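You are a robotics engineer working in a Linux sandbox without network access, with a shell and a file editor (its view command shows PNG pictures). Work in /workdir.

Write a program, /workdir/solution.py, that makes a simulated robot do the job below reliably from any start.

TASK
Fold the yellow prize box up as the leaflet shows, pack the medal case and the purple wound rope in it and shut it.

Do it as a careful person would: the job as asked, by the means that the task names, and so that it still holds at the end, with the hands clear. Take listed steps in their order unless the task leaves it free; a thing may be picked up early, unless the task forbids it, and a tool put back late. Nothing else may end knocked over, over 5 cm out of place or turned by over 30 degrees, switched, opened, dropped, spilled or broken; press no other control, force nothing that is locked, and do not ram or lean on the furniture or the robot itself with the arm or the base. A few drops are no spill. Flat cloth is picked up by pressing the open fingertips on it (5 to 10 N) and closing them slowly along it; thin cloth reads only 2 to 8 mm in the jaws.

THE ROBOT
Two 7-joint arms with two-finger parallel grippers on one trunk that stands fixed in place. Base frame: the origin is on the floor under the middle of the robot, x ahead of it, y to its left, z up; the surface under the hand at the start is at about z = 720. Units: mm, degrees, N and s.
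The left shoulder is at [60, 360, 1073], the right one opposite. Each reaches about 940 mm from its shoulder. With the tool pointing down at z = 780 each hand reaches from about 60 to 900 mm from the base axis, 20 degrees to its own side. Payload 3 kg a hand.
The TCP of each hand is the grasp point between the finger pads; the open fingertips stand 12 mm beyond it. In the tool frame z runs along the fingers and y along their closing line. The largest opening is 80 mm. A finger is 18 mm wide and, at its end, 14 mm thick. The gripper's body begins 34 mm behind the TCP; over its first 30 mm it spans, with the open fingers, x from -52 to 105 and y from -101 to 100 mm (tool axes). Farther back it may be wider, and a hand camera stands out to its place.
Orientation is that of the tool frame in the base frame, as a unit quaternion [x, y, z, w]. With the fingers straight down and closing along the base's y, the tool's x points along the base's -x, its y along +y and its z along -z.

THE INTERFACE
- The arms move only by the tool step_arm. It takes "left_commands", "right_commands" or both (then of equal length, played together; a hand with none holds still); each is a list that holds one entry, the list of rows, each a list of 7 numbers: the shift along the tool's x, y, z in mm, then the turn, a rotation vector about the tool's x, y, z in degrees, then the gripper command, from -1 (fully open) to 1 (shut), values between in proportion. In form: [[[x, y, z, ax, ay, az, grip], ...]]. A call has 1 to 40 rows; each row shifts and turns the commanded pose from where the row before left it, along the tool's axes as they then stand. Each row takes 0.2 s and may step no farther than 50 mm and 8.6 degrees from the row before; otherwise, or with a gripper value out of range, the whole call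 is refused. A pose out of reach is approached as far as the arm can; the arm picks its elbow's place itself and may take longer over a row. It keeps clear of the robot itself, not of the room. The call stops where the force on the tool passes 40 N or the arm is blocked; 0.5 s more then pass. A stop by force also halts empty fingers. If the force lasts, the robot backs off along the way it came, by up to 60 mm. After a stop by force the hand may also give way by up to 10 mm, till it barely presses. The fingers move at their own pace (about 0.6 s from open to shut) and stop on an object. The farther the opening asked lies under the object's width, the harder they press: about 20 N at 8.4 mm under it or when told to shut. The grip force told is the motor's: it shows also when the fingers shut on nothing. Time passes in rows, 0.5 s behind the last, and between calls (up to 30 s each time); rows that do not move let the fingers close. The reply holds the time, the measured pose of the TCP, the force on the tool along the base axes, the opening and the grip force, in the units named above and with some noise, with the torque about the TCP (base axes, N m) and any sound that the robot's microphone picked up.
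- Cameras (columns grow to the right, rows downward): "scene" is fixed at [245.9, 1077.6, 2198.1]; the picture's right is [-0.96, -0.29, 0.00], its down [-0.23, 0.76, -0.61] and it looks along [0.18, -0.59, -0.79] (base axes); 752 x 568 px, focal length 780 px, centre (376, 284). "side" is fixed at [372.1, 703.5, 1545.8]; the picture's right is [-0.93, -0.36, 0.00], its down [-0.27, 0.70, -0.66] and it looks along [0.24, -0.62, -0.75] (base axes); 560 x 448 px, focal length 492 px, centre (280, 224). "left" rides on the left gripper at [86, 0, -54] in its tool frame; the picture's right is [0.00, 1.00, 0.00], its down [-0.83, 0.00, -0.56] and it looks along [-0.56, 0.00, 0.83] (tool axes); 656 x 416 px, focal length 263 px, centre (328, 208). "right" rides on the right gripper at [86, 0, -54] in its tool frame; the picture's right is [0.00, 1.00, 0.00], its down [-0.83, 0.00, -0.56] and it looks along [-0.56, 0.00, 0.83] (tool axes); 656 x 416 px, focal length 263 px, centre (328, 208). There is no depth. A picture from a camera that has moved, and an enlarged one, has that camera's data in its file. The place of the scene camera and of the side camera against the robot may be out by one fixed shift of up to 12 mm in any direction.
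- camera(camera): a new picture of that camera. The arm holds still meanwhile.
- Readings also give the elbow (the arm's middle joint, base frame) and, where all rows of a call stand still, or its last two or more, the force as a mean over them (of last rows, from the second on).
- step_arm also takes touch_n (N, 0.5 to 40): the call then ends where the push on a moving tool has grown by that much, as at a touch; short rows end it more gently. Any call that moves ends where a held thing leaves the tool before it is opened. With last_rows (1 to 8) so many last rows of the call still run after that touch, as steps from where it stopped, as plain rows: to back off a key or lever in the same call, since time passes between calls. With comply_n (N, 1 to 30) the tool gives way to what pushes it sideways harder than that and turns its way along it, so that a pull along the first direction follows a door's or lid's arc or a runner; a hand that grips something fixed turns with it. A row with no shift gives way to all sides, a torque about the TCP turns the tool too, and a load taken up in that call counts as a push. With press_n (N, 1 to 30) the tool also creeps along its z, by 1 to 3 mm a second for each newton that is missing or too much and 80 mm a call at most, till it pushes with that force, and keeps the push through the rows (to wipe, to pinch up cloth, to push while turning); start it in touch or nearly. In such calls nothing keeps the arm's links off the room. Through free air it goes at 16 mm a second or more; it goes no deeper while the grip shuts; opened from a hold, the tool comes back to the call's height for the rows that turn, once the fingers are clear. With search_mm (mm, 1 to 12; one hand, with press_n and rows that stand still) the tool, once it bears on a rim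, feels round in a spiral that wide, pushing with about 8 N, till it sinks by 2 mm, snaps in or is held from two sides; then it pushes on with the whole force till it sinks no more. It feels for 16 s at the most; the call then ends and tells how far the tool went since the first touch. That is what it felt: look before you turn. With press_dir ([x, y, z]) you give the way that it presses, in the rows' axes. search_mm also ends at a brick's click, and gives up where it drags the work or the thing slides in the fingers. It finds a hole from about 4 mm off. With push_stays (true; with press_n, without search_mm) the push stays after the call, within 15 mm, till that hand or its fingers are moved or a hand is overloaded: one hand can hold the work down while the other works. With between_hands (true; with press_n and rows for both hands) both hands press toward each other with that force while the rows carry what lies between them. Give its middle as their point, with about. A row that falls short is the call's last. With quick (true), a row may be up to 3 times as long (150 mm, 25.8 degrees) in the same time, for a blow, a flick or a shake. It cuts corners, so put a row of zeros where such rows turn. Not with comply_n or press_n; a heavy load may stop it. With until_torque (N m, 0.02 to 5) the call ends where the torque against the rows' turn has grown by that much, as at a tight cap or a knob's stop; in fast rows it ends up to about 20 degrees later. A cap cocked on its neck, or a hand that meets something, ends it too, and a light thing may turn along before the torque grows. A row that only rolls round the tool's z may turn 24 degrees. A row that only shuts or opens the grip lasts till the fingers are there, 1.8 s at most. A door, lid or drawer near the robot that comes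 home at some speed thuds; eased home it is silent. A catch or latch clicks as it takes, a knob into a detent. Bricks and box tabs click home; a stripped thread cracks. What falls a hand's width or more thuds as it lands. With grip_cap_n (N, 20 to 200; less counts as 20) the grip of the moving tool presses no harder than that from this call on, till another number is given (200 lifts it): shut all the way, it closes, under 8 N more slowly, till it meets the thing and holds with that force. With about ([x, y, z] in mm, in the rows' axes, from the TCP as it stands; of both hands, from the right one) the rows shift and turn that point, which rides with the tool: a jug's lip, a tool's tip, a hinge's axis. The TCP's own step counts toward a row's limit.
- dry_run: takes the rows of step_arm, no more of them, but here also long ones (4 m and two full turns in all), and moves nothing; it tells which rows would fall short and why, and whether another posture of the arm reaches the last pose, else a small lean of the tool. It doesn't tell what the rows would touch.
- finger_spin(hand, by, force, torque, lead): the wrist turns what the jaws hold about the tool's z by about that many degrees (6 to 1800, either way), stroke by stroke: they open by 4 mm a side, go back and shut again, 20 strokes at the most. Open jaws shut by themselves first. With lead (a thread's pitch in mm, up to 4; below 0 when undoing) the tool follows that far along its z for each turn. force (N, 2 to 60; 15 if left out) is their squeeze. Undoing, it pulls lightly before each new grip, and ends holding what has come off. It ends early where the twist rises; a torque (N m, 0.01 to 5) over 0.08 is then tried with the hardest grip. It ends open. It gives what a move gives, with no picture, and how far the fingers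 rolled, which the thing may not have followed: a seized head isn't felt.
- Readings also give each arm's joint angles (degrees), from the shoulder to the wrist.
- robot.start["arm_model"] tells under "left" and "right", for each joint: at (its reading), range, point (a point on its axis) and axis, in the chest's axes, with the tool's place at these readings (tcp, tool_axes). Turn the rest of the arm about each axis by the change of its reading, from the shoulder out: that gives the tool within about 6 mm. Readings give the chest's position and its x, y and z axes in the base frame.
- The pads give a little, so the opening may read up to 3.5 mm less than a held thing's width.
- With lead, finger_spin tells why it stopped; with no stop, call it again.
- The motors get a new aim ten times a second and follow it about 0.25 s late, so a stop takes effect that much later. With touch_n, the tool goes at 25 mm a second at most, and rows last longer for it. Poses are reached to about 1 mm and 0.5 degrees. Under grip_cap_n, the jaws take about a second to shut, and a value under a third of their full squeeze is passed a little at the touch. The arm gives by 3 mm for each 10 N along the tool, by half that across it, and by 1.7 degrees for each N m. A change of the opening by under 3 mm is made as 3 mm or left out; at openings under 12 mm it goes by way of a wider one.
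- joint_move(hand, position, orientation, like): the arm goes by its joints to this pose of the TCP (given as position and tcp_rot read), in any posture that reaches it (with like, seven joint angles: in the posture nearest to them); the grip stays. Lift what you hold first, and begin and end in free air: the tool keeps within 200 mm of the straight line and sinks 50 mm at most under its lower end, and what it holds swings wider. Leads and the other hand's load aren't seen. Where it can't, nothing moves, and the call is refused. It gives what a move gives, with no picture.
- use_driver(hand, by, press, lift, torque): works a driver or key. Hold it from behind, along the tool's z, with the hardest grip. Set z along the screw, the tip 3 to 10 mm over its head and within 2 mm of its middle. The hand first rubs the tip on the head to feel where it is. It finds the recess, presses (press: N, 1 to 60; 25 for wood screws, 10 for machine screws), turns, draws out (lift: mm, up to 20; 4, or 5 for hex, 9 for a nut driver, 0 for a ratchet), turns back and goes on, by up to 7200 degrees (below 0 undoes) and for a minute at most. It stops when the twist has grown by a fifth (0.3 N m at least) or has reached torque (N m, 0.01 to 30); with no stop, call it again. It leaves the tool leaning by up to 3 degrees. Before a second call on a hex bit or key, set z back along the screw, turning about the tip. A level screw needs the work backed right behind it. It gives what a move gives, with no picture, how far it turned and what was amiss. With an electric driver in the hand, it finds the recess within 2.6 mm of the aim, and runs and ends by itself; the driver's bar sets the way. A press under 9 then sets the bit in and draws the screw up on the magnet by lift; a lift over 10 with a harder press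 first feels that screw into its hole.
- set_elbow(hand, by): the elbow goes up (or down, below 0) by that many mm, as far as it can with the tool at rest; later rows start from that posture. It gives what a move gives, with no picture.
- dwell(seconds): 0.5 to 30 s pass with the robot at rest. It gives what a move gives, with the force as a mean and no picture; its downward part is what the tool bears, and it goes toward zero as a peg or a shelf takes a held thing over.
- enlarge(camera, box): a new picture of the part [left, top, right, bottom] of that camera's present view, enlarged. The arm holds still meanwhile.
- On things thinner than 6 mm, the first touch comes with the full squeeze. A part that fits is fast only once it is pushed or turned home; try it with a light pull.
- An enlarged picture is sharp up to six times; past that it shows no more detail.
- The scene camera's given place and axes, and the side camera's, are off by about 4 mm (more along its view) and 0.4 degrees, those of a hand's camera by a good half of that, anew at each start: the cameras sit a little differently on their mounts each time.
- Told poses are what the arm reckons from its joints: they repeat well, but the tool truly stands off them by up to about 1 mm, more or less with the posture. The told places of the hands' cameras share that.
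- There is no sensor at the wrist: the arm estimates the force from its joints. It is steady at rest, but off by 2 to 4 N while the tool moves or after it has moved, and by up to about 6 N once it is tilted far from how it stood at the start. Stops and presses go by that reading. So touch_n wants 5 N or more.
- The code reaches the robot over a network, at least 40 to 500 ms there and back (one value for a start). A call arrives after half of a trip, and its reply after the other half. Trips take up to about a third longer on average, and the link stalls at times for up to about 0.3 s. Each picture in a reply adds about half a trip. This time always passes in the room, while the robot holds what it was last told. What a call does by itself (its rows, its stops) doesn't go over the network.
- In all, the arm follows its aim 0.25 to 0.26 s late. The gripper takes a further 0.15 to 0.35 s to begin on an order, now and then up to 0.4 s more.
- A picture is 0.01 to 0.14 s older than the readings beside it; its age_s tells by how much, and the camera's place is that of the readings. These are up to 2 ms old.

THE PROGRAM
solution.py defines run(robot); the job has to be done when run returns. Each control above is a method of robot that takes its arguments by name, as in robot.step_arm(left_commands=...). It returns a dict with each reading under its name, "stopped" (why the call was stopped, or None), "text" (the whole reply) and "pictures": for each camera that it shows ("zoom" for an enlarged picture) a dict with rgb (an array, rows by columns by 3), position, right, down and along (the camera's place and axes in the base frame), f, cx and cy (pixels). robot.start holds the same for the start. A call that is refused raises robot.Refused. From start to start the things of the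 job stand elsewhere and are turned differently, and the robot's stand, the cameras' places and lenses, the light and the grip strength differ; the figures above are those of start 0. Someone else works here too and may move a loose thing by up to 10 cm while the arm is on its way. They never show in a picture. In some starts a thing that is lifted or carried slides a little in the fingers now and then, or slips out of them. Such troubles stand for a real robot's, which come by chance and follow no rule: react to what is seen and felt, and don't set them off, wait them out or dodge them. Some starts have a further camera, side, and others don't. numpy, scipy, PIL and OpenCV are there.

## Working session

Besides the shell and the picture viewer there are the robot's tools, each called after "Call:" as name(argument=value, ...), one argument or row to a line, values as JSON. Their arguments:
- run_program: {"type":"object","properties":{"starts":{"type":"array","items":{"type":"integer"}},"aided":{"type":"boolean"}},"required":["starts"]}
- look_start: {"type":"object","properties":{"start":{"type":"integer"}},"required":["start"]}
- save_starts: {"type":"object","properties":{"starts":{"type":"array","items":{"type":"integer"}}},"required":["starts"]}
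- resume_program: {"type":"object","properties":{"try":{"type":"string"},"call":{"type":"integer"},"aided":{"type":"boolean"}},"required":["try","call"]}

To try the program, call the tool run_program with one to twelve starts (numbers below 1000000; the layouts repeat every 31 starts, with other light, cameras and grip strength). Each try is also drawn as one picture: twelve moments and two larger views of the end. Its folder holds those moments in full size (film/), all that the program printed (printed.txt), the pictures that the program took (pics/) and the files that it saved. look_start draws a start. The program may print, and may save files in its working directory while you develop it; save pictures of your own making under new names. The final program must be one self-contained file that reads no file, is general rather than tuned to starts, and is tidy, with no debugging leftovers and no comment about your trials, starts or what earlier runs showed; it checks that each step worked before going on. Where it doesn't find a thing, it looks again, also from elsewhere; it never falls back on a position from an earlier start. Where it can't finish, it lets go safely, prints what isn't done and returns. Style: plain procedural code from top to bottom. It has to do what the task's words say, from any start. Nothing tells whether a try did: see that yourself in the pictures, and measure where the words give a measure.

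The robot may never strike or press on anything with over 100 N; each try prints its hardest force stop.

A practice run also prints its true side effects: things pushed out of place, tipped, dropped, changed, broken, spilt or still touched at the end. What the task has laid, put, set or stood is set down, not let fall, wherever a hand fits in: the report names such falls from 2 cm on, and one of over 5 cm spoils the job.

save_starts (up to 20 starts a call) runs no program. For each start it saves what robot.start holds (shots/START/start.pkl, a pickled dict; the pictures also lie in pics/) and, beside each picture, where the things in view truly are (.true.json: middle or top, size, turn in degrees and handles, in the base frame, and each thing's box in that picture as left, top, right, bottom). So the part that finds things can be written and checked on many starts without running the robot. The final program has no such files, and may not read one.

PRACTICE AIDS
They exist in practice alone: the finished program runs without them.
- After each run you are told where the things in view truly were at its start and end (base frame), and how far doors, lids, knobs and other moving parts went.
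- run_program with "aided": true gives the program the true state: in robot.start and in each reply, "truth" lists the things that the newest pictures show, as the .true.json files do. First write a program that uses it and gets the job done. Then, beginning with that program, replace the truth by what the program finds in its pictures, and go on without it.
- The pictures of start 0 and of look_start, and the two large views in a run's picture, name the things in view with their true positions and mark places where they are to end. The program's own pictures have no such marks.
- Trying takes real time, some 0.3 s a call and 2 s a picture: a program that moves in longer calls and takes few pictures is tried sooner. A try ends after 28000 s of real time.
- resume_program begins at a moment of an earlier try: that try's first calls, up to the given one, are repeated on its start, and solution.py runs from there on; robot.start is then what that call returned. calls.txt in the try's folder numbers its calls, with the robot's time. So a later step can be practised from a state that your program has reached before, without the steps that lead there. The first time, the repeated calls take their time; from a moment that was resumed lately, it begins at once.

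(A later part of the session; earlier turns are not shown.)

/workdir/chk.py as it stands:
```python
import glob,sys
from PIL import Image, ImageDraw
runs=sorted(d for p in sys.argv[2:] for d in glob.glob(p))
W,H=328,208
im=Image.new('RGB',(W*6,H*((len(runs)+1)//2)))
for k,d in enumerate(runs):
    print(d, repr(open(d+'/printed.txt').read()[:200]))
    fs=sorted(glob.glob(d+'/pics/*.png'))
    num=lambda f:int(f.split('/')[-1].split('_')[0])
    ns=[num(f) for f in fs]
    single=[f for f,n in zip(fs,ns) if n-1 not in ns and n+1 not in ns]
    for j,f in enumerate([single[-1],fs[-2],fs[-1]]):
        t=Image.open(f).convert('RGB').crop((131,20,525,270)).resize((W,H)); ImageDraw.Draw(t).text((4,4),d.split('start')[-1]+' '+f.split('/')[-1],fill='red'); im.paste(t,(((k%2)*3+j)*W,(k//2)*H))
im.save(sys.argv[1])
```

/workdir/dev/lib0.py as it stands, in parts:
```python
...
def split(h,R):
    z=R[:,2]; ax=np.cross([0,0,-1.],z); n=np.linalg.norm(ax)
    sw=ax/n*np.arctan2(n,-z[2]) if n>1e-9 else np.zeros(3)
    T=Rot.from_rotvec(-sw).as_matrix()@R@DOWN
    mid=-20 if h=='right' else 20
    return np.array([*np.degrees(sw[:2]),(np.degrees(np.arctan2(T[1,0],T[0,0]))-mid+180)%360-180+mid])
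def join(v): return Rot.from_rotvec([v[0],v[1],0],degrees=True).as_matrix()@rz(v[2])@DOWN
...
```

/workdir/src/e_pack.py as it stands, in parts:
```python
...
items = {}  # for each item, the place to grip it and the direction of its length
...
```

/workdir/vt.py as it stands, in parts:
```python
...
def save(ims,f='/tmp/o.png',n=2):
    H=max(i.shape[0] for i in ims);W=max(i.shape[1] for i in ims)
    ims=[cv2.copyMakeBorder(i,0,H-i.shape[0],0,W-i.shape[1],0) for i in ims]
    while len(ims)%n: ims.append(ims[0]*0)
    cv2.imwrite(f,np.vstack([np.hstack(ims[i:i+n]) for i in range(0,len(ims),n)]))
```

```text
truly, at the start (base frame, mm): yellow prize box middle [559.0, -30.0, 721.0], turned -121.0 degrees; medal case middle [597.0, -329.0, 728.0], turned 78.0 degrees; yellow prize box inside top [562.0, -32.0, 723.0], turned -121.0 degrees; purple wound rope middle [619.0, 368.0, 736.0], turned 142.0 degrees; yellow prize box right inner wall middle [450.0, -209.0, 721.0], turned to 0.0 degrees (shut 90.0, open 0.0); yellow prize box right wall top middle [469.0, -178.0, 721.0], turned to 0.0 degrees (shut 90.0, open 0.0); yellow prize box right outer wall middle [488.0, -147.0, 721.0], turned to -0.0 degrees (shut 90.0, open 0.0); yellow prize box left front ear middle [549.0, 122.0, 721.0], turned to -0.0 degrees (shut 90.0, open 0.0); yellow prize box left inner wall middle [668.0, 150.0, 721.0], turned to 0.0 degrees (shut 90.0, open 0.0); yellow prize box right back ear middle [569.0, -182.0, 721.0], turned to 0.0 degrees (shut 90.0, open 0.0); yellow prize box left wall top middle [649.0, 119.0, 721.0], turned to 0.0 degrees (shut 90.0, open 0.0); yellow prize box left outer wall middle [630.0, 87.0, 721.0], turned to -0.0 degrees (shut 90.0, open 0.0);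 yellow prize box right front ear middle [419.0, -91.0, 721.0], turned to -0.0 degrees (shut 90.0, open 0.0); yellow prize box right lid wing middle [649.0, -221.0, 721.0], turned to 0.0 degrees (shut 90.0, open 0.0); yellow prize box left back ear middle [698.0, 31.0, 721.0], turned to 0.0 degrees (shut 90.0, open 0.0); yellow prize box back wall middle [635.0, -76.0, 721.0], turned to -0.0 degrees (shut 90.0, open 0.0)
truly, at the end (base frame, mm): yellow prize box middle [538.0, 45.0, 721.0], turned -90.0 degrees; medal case middle [530.0, 46.0, 731.0], turned 91.0 degrees; yellow prize box inside top [542.0, 45.0, 723.0], turned -90.0 degrees; purple wound rope middle [537.0, 51.0, 756.0], turned -1.0 degrees; yellow prize box right wall top middle [539.0, -55.0, 788.0], turned to 91.7 degrees (shut 90.0, open 0.0); yellow prize box left wall top middle [538.0, 146.0, 788.0], turned to 92.7 degrees (shut 90.0, open 0.0); yellow prize box right outer wall middle [539.0, -58.0, 755.0], turned to 89.6 degrees (shut 90.0, open 0.0); yellow prize box left front ear middle [506.0, 145.0, 754.0], turned to 89.5 degrees (shut 90.0, open 0.0); yellow prize box right front ear middle [508.0, -55.0, 754.0], turned to 89.7 degrees (shut 90.0, open 0.0); yellow prize box left outer wall middle [538.0, 149.0, 755.0], turned to 89.6 degrees (shut 90.0, open 0.0); yellow prize box right lid wing middle [541.0, -44.0, 762.0], turned to 95.8 degrees (shut 90.0, open 0.0); yellow prize box left lid wing middle [539.0, 135.0, 762.0], turned to 96.0 degrees (shut 90.0, open 0.0); yellow prize box right inner wall middle [539.0, -51.0, 755.0], turned to 87.7 degrees (shut 90.0, open 0.0); yellow prize box left inner wall middle [538.0, 142.0, 755.0], turned to 86.7 degrees (shut 90.0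, open 0.0); yellow prize box right back ear middle [570.0, -54.0, 753.0], turned to 89.5 degrees (shut 90.0, open 0.0); yellow prize box lid middle [539.0, 45.0, 786.0], turned to 91.5 degrees (shut 90.0, open 0.0)
truly, parts that move: yellow prize box right inner wall turns from 90 (shut) to 0 (open) degrees: 0 at the start, -0.1 to 112.2 on the way, 87.7 at the end; yellow prize box right wall top turns from 90 (shut) to 0 (open) degrees: 0 at the start, 0 to 92.8 on the way, 91.7 at the end; yellow prize box right outer wall turns from 90 (shut) to 0 (open) degrees: -0 at the start, -0 to 90.4 on the way, 89.6 at the end; yellow prize box left front ear turns from 90 (shut) to 0 (open) degrees: -0 at the start, -38.5 to 161 on the way, 89.5 at the end; yellow prize box left inner wall turns from 90 (shut) to 0 (open) degrees: 0 at the start, 0 to 110 on the way, 86.7 at the end; yellow prize box right back ear turns from 90 (shut) to 0 (open) degrees: 0 at the start, 0 to 156.5 on the way, 89.5 at the end; yellow prize box left wall top turns from 90 (shut) to 0 (open) degrees: 0 at the start, 0 to 98.1 on the way, 92.7 at the end; yellow prize box left outer wall turns from 90 (shut) to 0 (open) degrees: -0 at the start, -0.3 to 90.4 on the way, 89.6 at the end

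start 230: the program ran to its end; ended at 1047 s after 459 calls; force stops 1, the hardest at 40 N; side effects: none; picture: runs/130_start230/film.png
truly, at the start (base frame, mm): yellow prize box middle [505.0, 34.0, 721.0], turned -109.0 degrees; medal case middle [473.0, -409.0, 728.0], turned 21.0 degrees; yellow prize box inside top [509.0, 33.0, 723.0], turned -109.0 degrees; purple wound rope middle [687.0, 348.0, 736.0], turned 154.0 degrees; wheel middle [599.0, 870.0, 886.0], turned -90.0 degrees; wheel middle [599.0, 870.0, 850.0], turned -90.0 degrees; scrap tray middle [509.0, 620.0, 737.0], turned -90.0 degrees; yellow prize box right lid wing middle [635.0, -133.0, 721.0], turned to 0.0 degrees (shut 90.0, open 0.0); yellow prize box right back ear middle [548.0, -112.0, 721.0], turned to 0.0 degrees (shut 90.0, open 0.0); yellow prize box right inner wall middle [438.0, -165.0, 721.0], turned to 0.0 degrees (shut 90.0, open 0.0); yellow prize box right wall top middle [450.0, -131.0, 721.0], turned to 0.0 degrees (shut 90.0, open 0.0); leaflet middle [887.0, -218.0, 853.0], turned -104.0 degrees; yellow prize box right outer wall middle [461.0, -96.0, 721.0], turned to -0.0 degrees (shut 90.0, open 0.0); yellow prize box lid middle [672.0, -22.0, 721.0], turned to -0.0 degrees (shut 90.0, open 0.0); yellow prize box tuck flap middle [752.0, -49.0, 721.0], turned to -0.0 degrees (shut 90.0, open 0.0); yellow prize box back wall middle [590.0, 5.0, 721.0], turned to -0.0 degrees (shut 90.0, open 0.0)
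truly, at the end (base frame, mm): yellow prize box middle [538.0, 41.0, 721.0], turned -89.0 degrees; medal case middle [531.0, 41.0, 731.0], turned 91.0 degrees; yellow prize box inside top [542.0, 41.0, 723.0], turned -89.0 degrees; purple wound rope middle [534.0, 46.0, 756.0], turned 1.0 degrees; yellow prize box left wall top middle [536.0, 141.0, 788.0], turned to 91.7 degrees (shut 90.0, open 0.0); yellow prize box right wall top middle [540.0, -59.0, 788.0], turned to 92.9 degrees (shut 90.0, open 0.0); yellow prize box left outer wall middle [536.0, 144.0, 755.0], turned to 89.6 degrees (shut 90.0, open 0.0); yellow prize box right outer wall middle [540.0, -63.0, 755.0], turned to 89.6 degrees (shut 90.0, open 0.0); yellow prize box left lid wing middle [538.0, 131.0, 762.0], turned to 95.0 degrees (shut 90.0, open 0.0); yellow prize box left inner wall middle [536.0, 137.0, 755.0], turned to 87.7 degrees (shut 90.0, open 0.0); yellow prize box right lid wing middle [541.0, -49.0, 762.0], turned to 94.8 degrees (shut 90.0, open 0.0); yellow prize box right inner wall middle [540.0, -55.0, 755.0], turned to 86.5 degrees (shut 90.0, open 0.0); yellow prize box left back ear middle [566.0, 142.0, 753.0], turned to 89.5 degrees (shut 90.0, open 0.0); yellow prize box right back ear middle [570.0, -59.0, 753.0], turned to 89.5 degrees (shut 90.0, open 0.0); yellow prize box lid middle [538.0, 41.0, 786.0], turned to 91.4 degrees (shut 90.0, open 0.0); yellow prize box front wall middle [482.0, 40.0, 755.0], turned to 89.3 degrees (shut 90.0, open 0.0)
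truly, parts that move: yellow prize box right lid wing turns from 90 (shut) to 0 (open) degrees: 0 at the start, 0 to 166.9 on the way, 94.8 at the end; yellow prize box right back ear turns from 90 (shut) to 0 (open) degrees: 0 at the start, 0 to 155.8 on the way, 89.5 at the end; yellow prize box right inner wall turns from 90 (shut) to 0 (open) degrees: 0 at the start, -0.1 to 115 on the way, 86.5 at the end; yellow prize box right wall top turns from 90 (shut) to 0 (open) degrees: 0 at the start, 0 to 97.6 on the way, 92.9 at the end; yellow prize box right outer wall turns from 90 (shut) to 0 (open) degrees: -0 at the start, -0 to 90.4 on the way, 89.6 at the end; yellow prize box lid turns from 90 (shut) to 0 (open) degrees: -0 at the start, -3.1 to 91.4 on the way, 91.4 at the end; yellow prize box tuck flap turns from 90 (shut) to 0 (open) degrees: -0 at the start, -0 to 112.9 on the way, 88.2 at the end; yellow prize box back wall turns from 90 (shut) to 0 (open) degrees: -0 at the start, -0 to 91.1 on the way, 91.1 at the end
```

```bash
cd /workdir && python3 chk.py pics/chk_c.png 'runs/130_start*' && cmp solution.py runs/130_start230/solution.py && cmp solution.py runs/127_start200/solution.py && echo same file
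python3 - <<'E'
import glob
for d in sorted(glob.glob('runs/12[789]_start*')+glob.glob('runs/130_start*')):
    L=[l.split() for l in open(d+'/calls.txt')]
    k=[l[3] for l in L]
    single=[i+1 for i in range(1,len(k)-1) if k[i]=='camera' and k[i-1]!='camera' and k[i+1]!='camera']
    print(d[-3:],len(single),single)
E
```

```text
runs/130_start219 ''
runs/130_start220 ''
runs/130_start221 ''
runs/130_start222 ''
runs/130_start223 ''
runs/130_start224 ''
runs/130_start225 ''
runs/130_start226 ''
runs/130_start227 ''
runs/130_start228 ''
runs/130_start229 ''
runs/130_start230 ''
same file
200 10 [17, 26, 28, 37, 271, 301, 326, 342, 345, 362]
201 10 [16, 25, 52, 61, 347, 377, 402, 418, 421, 438]
202 10 [16, 25, 27, 36, 249, 280, 305, 321, 324, 341]
203 9 [17, 26, 63, 280, 310, 335, 351, 354, 371]
204 8 [17, 19, 252, 282, 307, 323, 326, 343]
205 12 [17, 25, 27, 36, 38, 47, 285, 315, 340, 356, 359, 376]
206 10 [17, 26, 28, 37, 272, 303, 328, 344, 347, 364]
207 10 [16, 25, 27, 36, 295, 325, 350, 366, 369, 386]
208 9 [17, 26, 28, 251, 281, 306, 322, 325, 342]
209 14 [17, 26, 53, 62, 320, 351, 376, 389, 391, 405, 407, 423, 426, 443]
210 10 [17, 26, 28, 37, 284, 314, 339, 355, 358, 375]
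211 10 [17, 26, 73, 82, 307, 337, 362, 378, 381, 398]
212 11 [17, 26, 63, 69, 71, 327, 357, 382, 398, 401, 418]
213 10 [17, 26, 28, 37, 289, 320, 345, 361, 364, 381]
214 9 [17, 26, 63, 344, 375, 400, 416, 419, 436]
215 10 [17, 26, 53, 62, 298, 328, 353, 369, 372, 389]
216 10 [17, 26, 28, 37, 280, 311, 336, 352, 355, 372]
217 9 [17, 26, 63, 307, 337, 362, 378, 381, 398]
218 9 [17, 26, 53, 302, 333, 358, 374, 377, 394]
219 9 [16, 25, 52, 265, 295, 320, 336, 339, 356]
220 9 [17, 19, 28, 253, 283, 308, 324, 327, 344]
221 10 [17, 26, 53, 62, 298, 329, 354, 370, 373, 390]
222 10 [17, 26, 53, 62, 333, 363, 388, 404, 407, 424]
223 12 [16, 25, 27, 36, 260, 290, 315, 329, 331, 347, 350, 367]
224 11 [17, 26, 28, 37, 272, 302, 327, 343, 349, 352, 369]
225 9 [17, 26, 53, 256, 286, 311, 327, 330, 347]
226 10 [17, 26, 28, 37, 296, 327, 352, 368, 371, 388]
227 9 [17, 26, 53, 256, 286, 311, 327, 330, 347]
228 10 [16, 25, 27, 36, 271, 301, 326, 342, 345, 362]
229 9 [17, 26, 53, 288, 317, 342, 358, 361, 378]
230 12 [17, 26, 28, 37, 280, 310, 335, 347, 349, 365, 368, 385]
```

View /workdir/pics/chk_c.png

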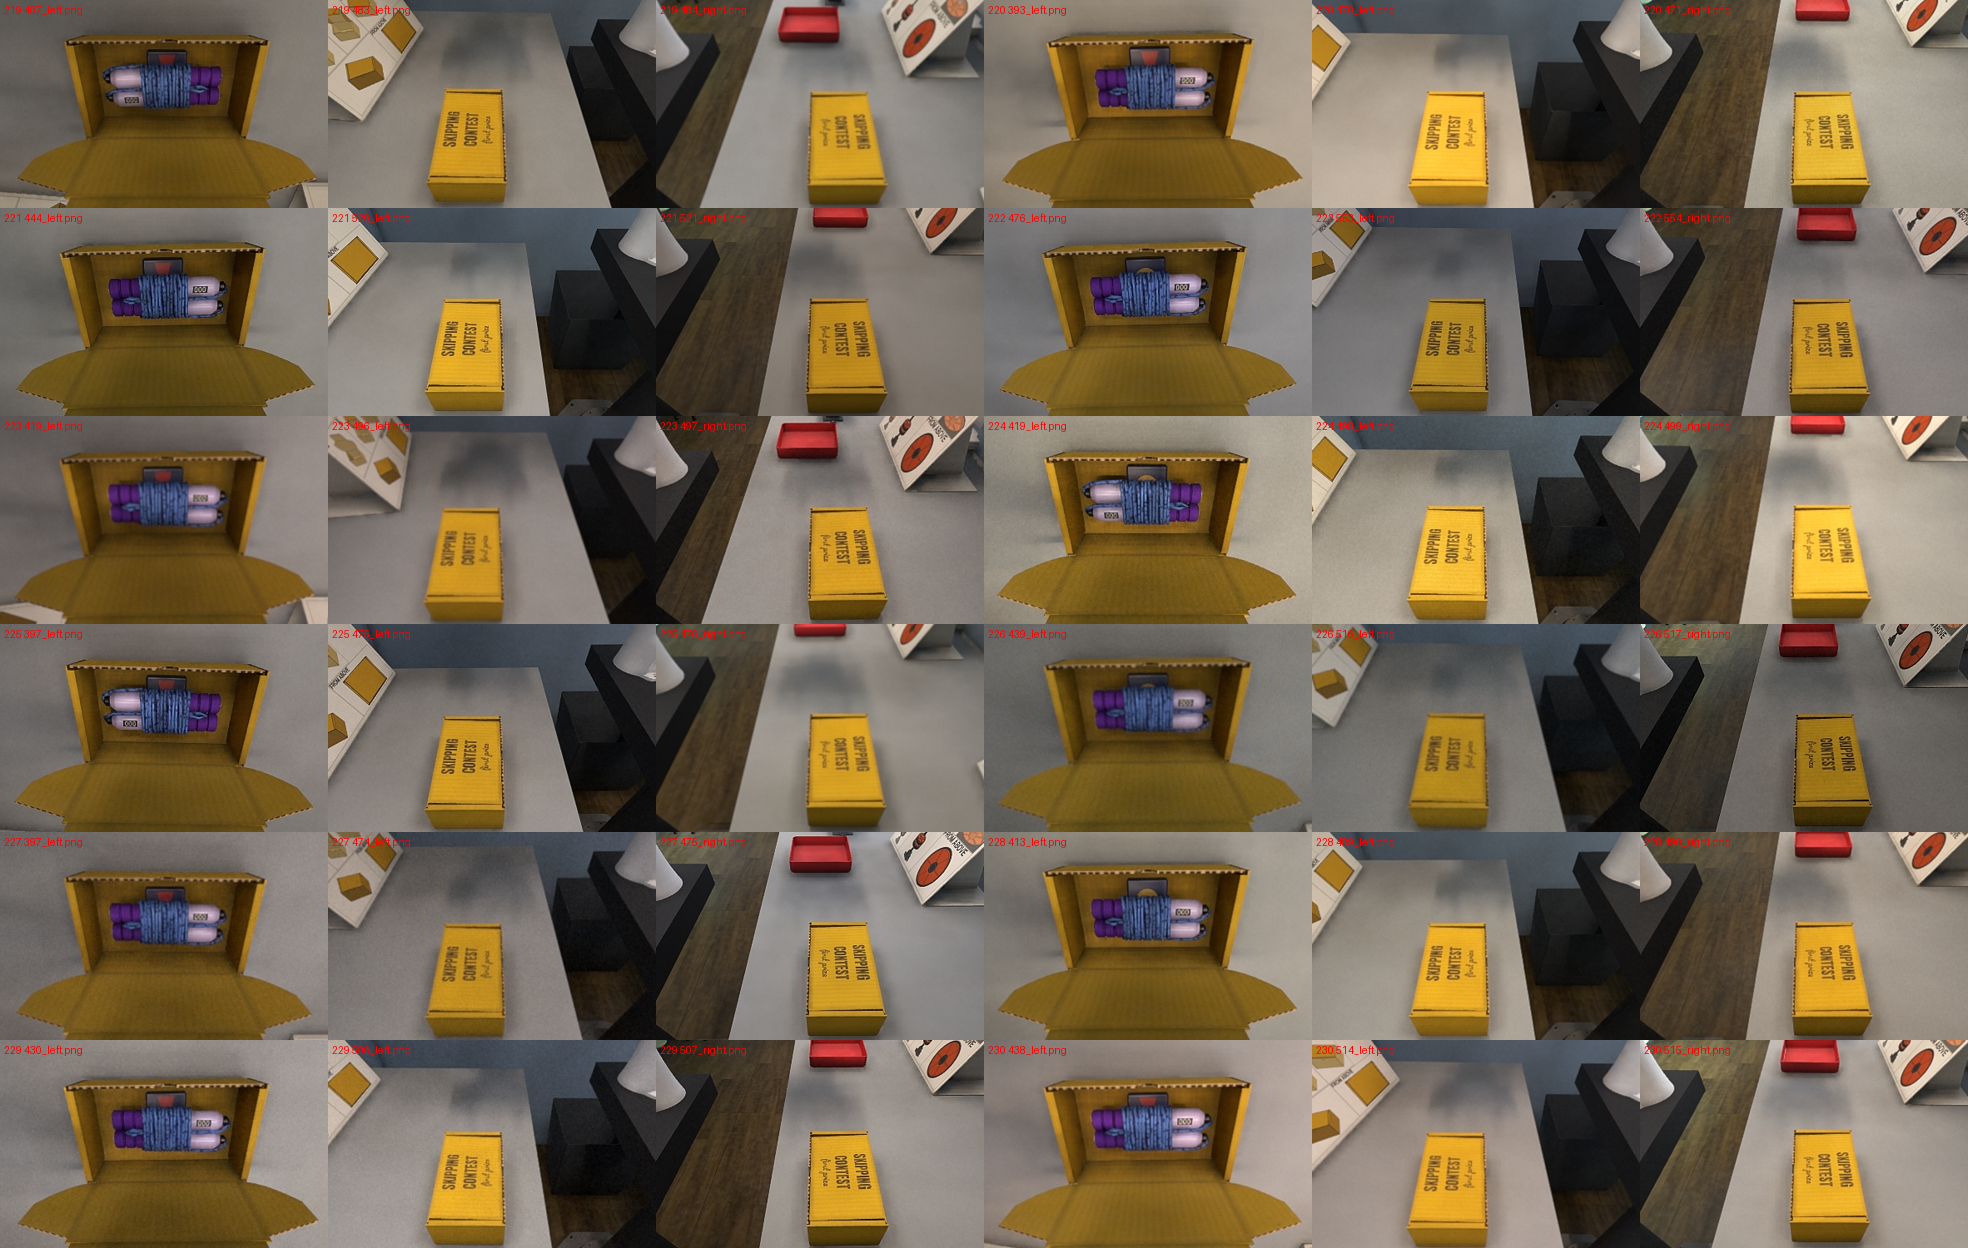

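```bash
cd /workdir && python3 - <<'E'
import glob
from PIL import Image, ImageDraw
cases={'127_start205':[27,36,38,47],'128_start209':[376,389,391,405,407],'129_start212':[63,69,71],'130_start223':[315,329,331],'130_start224':[327,343,349],'130_start230':[335,347,349]}
W,H=300,190
im=Image.new('RGB',(W*6,H*4)); i=0
for d,calls in cases.items():
    d='runs/'+d
    L=[l.split() for l in open(d+'/calls.txt')]
    cams=[int(l[0]) for l in L if l[3]=='camera']
    fs=sorted(glob.glob(d+'/pics/*.png'),key=lambda f:int(f.split('/')[-1].split('_')[0]))
    fs=[f for f in fs if not f.split('/')[-1].startswith('000') and 'scene' not in f and 'side' not in f]
    print(d,len(cams),len(fs))
    fs=fs[-len(cams):]
    for c in calls:
        f=fs[cams.index(c)]
        t=Image.open(f).convert('RGB').resize((W,H)); ImageDraw.Draw(t).text((4,4),f'{d[-3:]} call {c}',fill='red'); im.paste(t,((i%6)*W,(i//6)*H)); i+=1
    print('  ',' '.join(f"{l[0]}:{l[1]}{l[3][0]}" for l in L[calls[0]-1:calls[-1]]))
im.save('pics/chk_d.png')
E
```

```text
runs/127_start205 76 76
   27:36.4c 28:38.7s 29:41.5s 30:44.2s 31:46.5s 32:49.0s 33:51.0s 34:52.6s 35:53.8s 36:53.9c 37:56.5s 38:56.5c 39:58.1s 40:60.9s 41:63.3s 42:65.3s 43:67.8s 44:69.8s 45:71.4s 46:72.6s 47:72.7c
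runs/128_start209 92 92
   376:764.9c 377:766.4s 378:769.3s 379:772.3s 380:774.7s 381:776.3s 382:778.1s 383:781.1s 384:782.0j 385:783.0j 386:783.1c 387:783.3c 388:786.9s 389:787.1c 390:788.6s 391:788.7c 392:790.2s 393:792.9s 394:795.3s 395:797.1s 396:799.3s 397:800.7s 398:802.5s 399:805.4s 400:806.2j 401:807.1j 402:807.2c 403:807.4c 404:811.0s 405:811.1c 406:812.4s 407:812.5c
runs/129_start212 87 87
   63:109.0c 64:110.6s 65:113.4s 66:115.0s 67:116.5s 68:118.0s 69:118.1c 70:119.5s 71:119.7c
runs/130_start223 76 76
   315:706.3c 316:708.0s 317:711.0s 318:713.7s 319:715.5s 320:717.9s 321:719.4s 322:721.4s 323:724.3s 324:725.3j 325:726.6j 326:726.8c 327:727.2c 328:730.8s 329:731.0c 330:732.5s 331:732.8c
runs/130_start224 77 77
   327:653.0c 328:654.5s 329:657.4s 330:660.0s 331:664.6s 332:670.2s 333:672.2s 334:673.6s 335:674.5s 336:676.3s 337:679.3s 338:680.1j 339:681.2j 340:681.3c 341:681.4c 342:684.8s 343:684.9c 344:685.9s 345:689.7s 346:689.8c 347:690.0c 348:693.8s 349:693.9c
runs/130_start230 80 80
   335:770.7c 336:772.5s 337:775.5s 338:777.3s 339:778.9s 340:780.9s 341:783.9s 342:784.9j 343:786.1j 344:786.4c 345:786.9c 346:790.4s 347:790.7c 348:792.3s 349:792.6c
```

View /workdir/pics/chk_d.png

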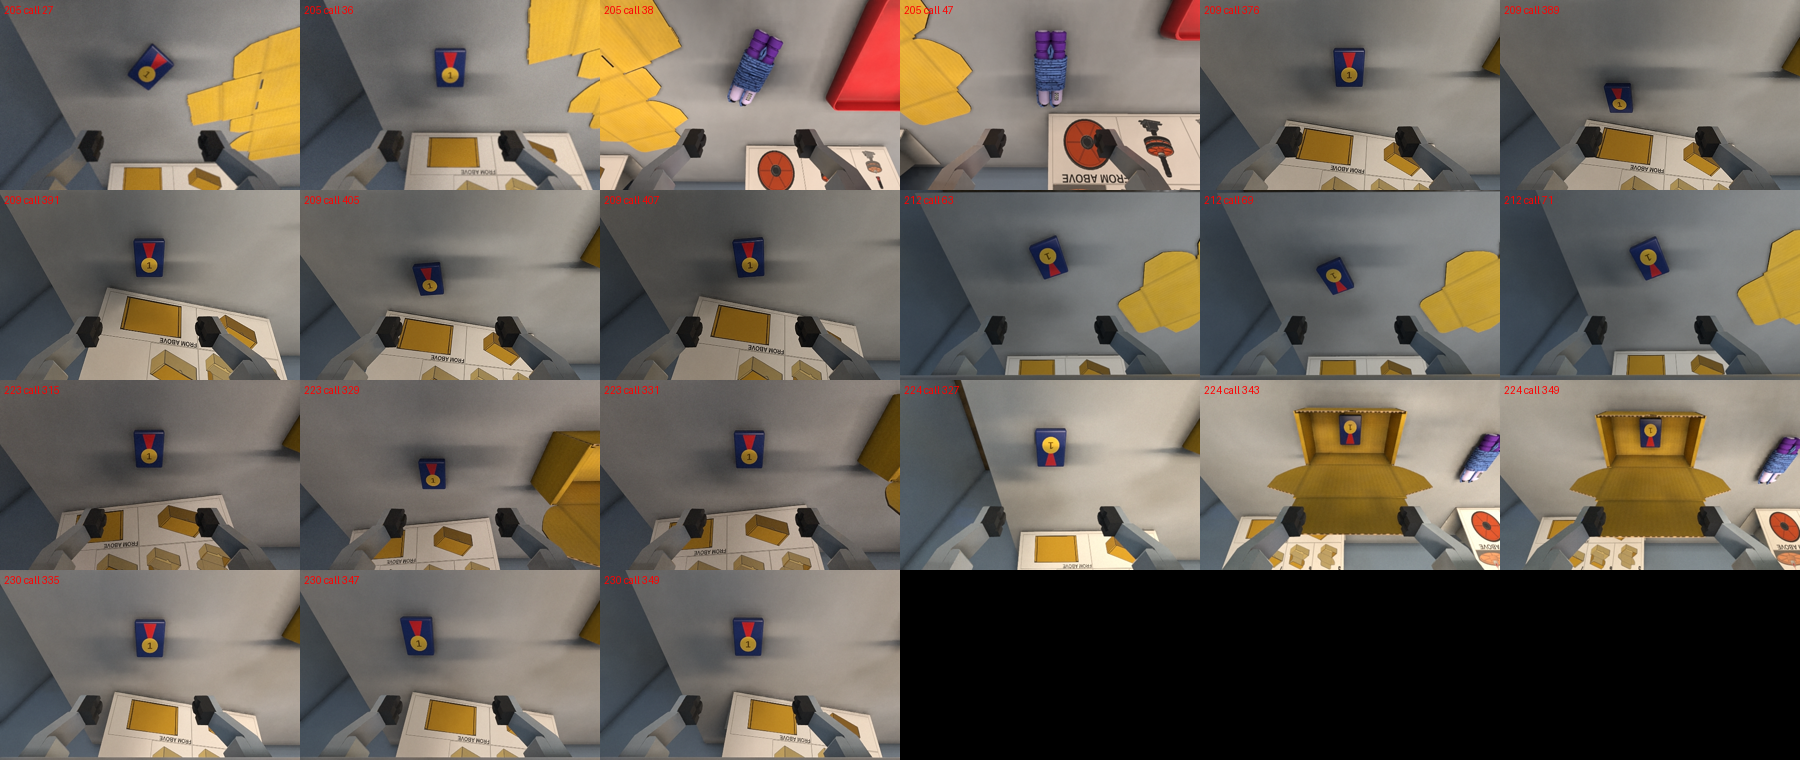

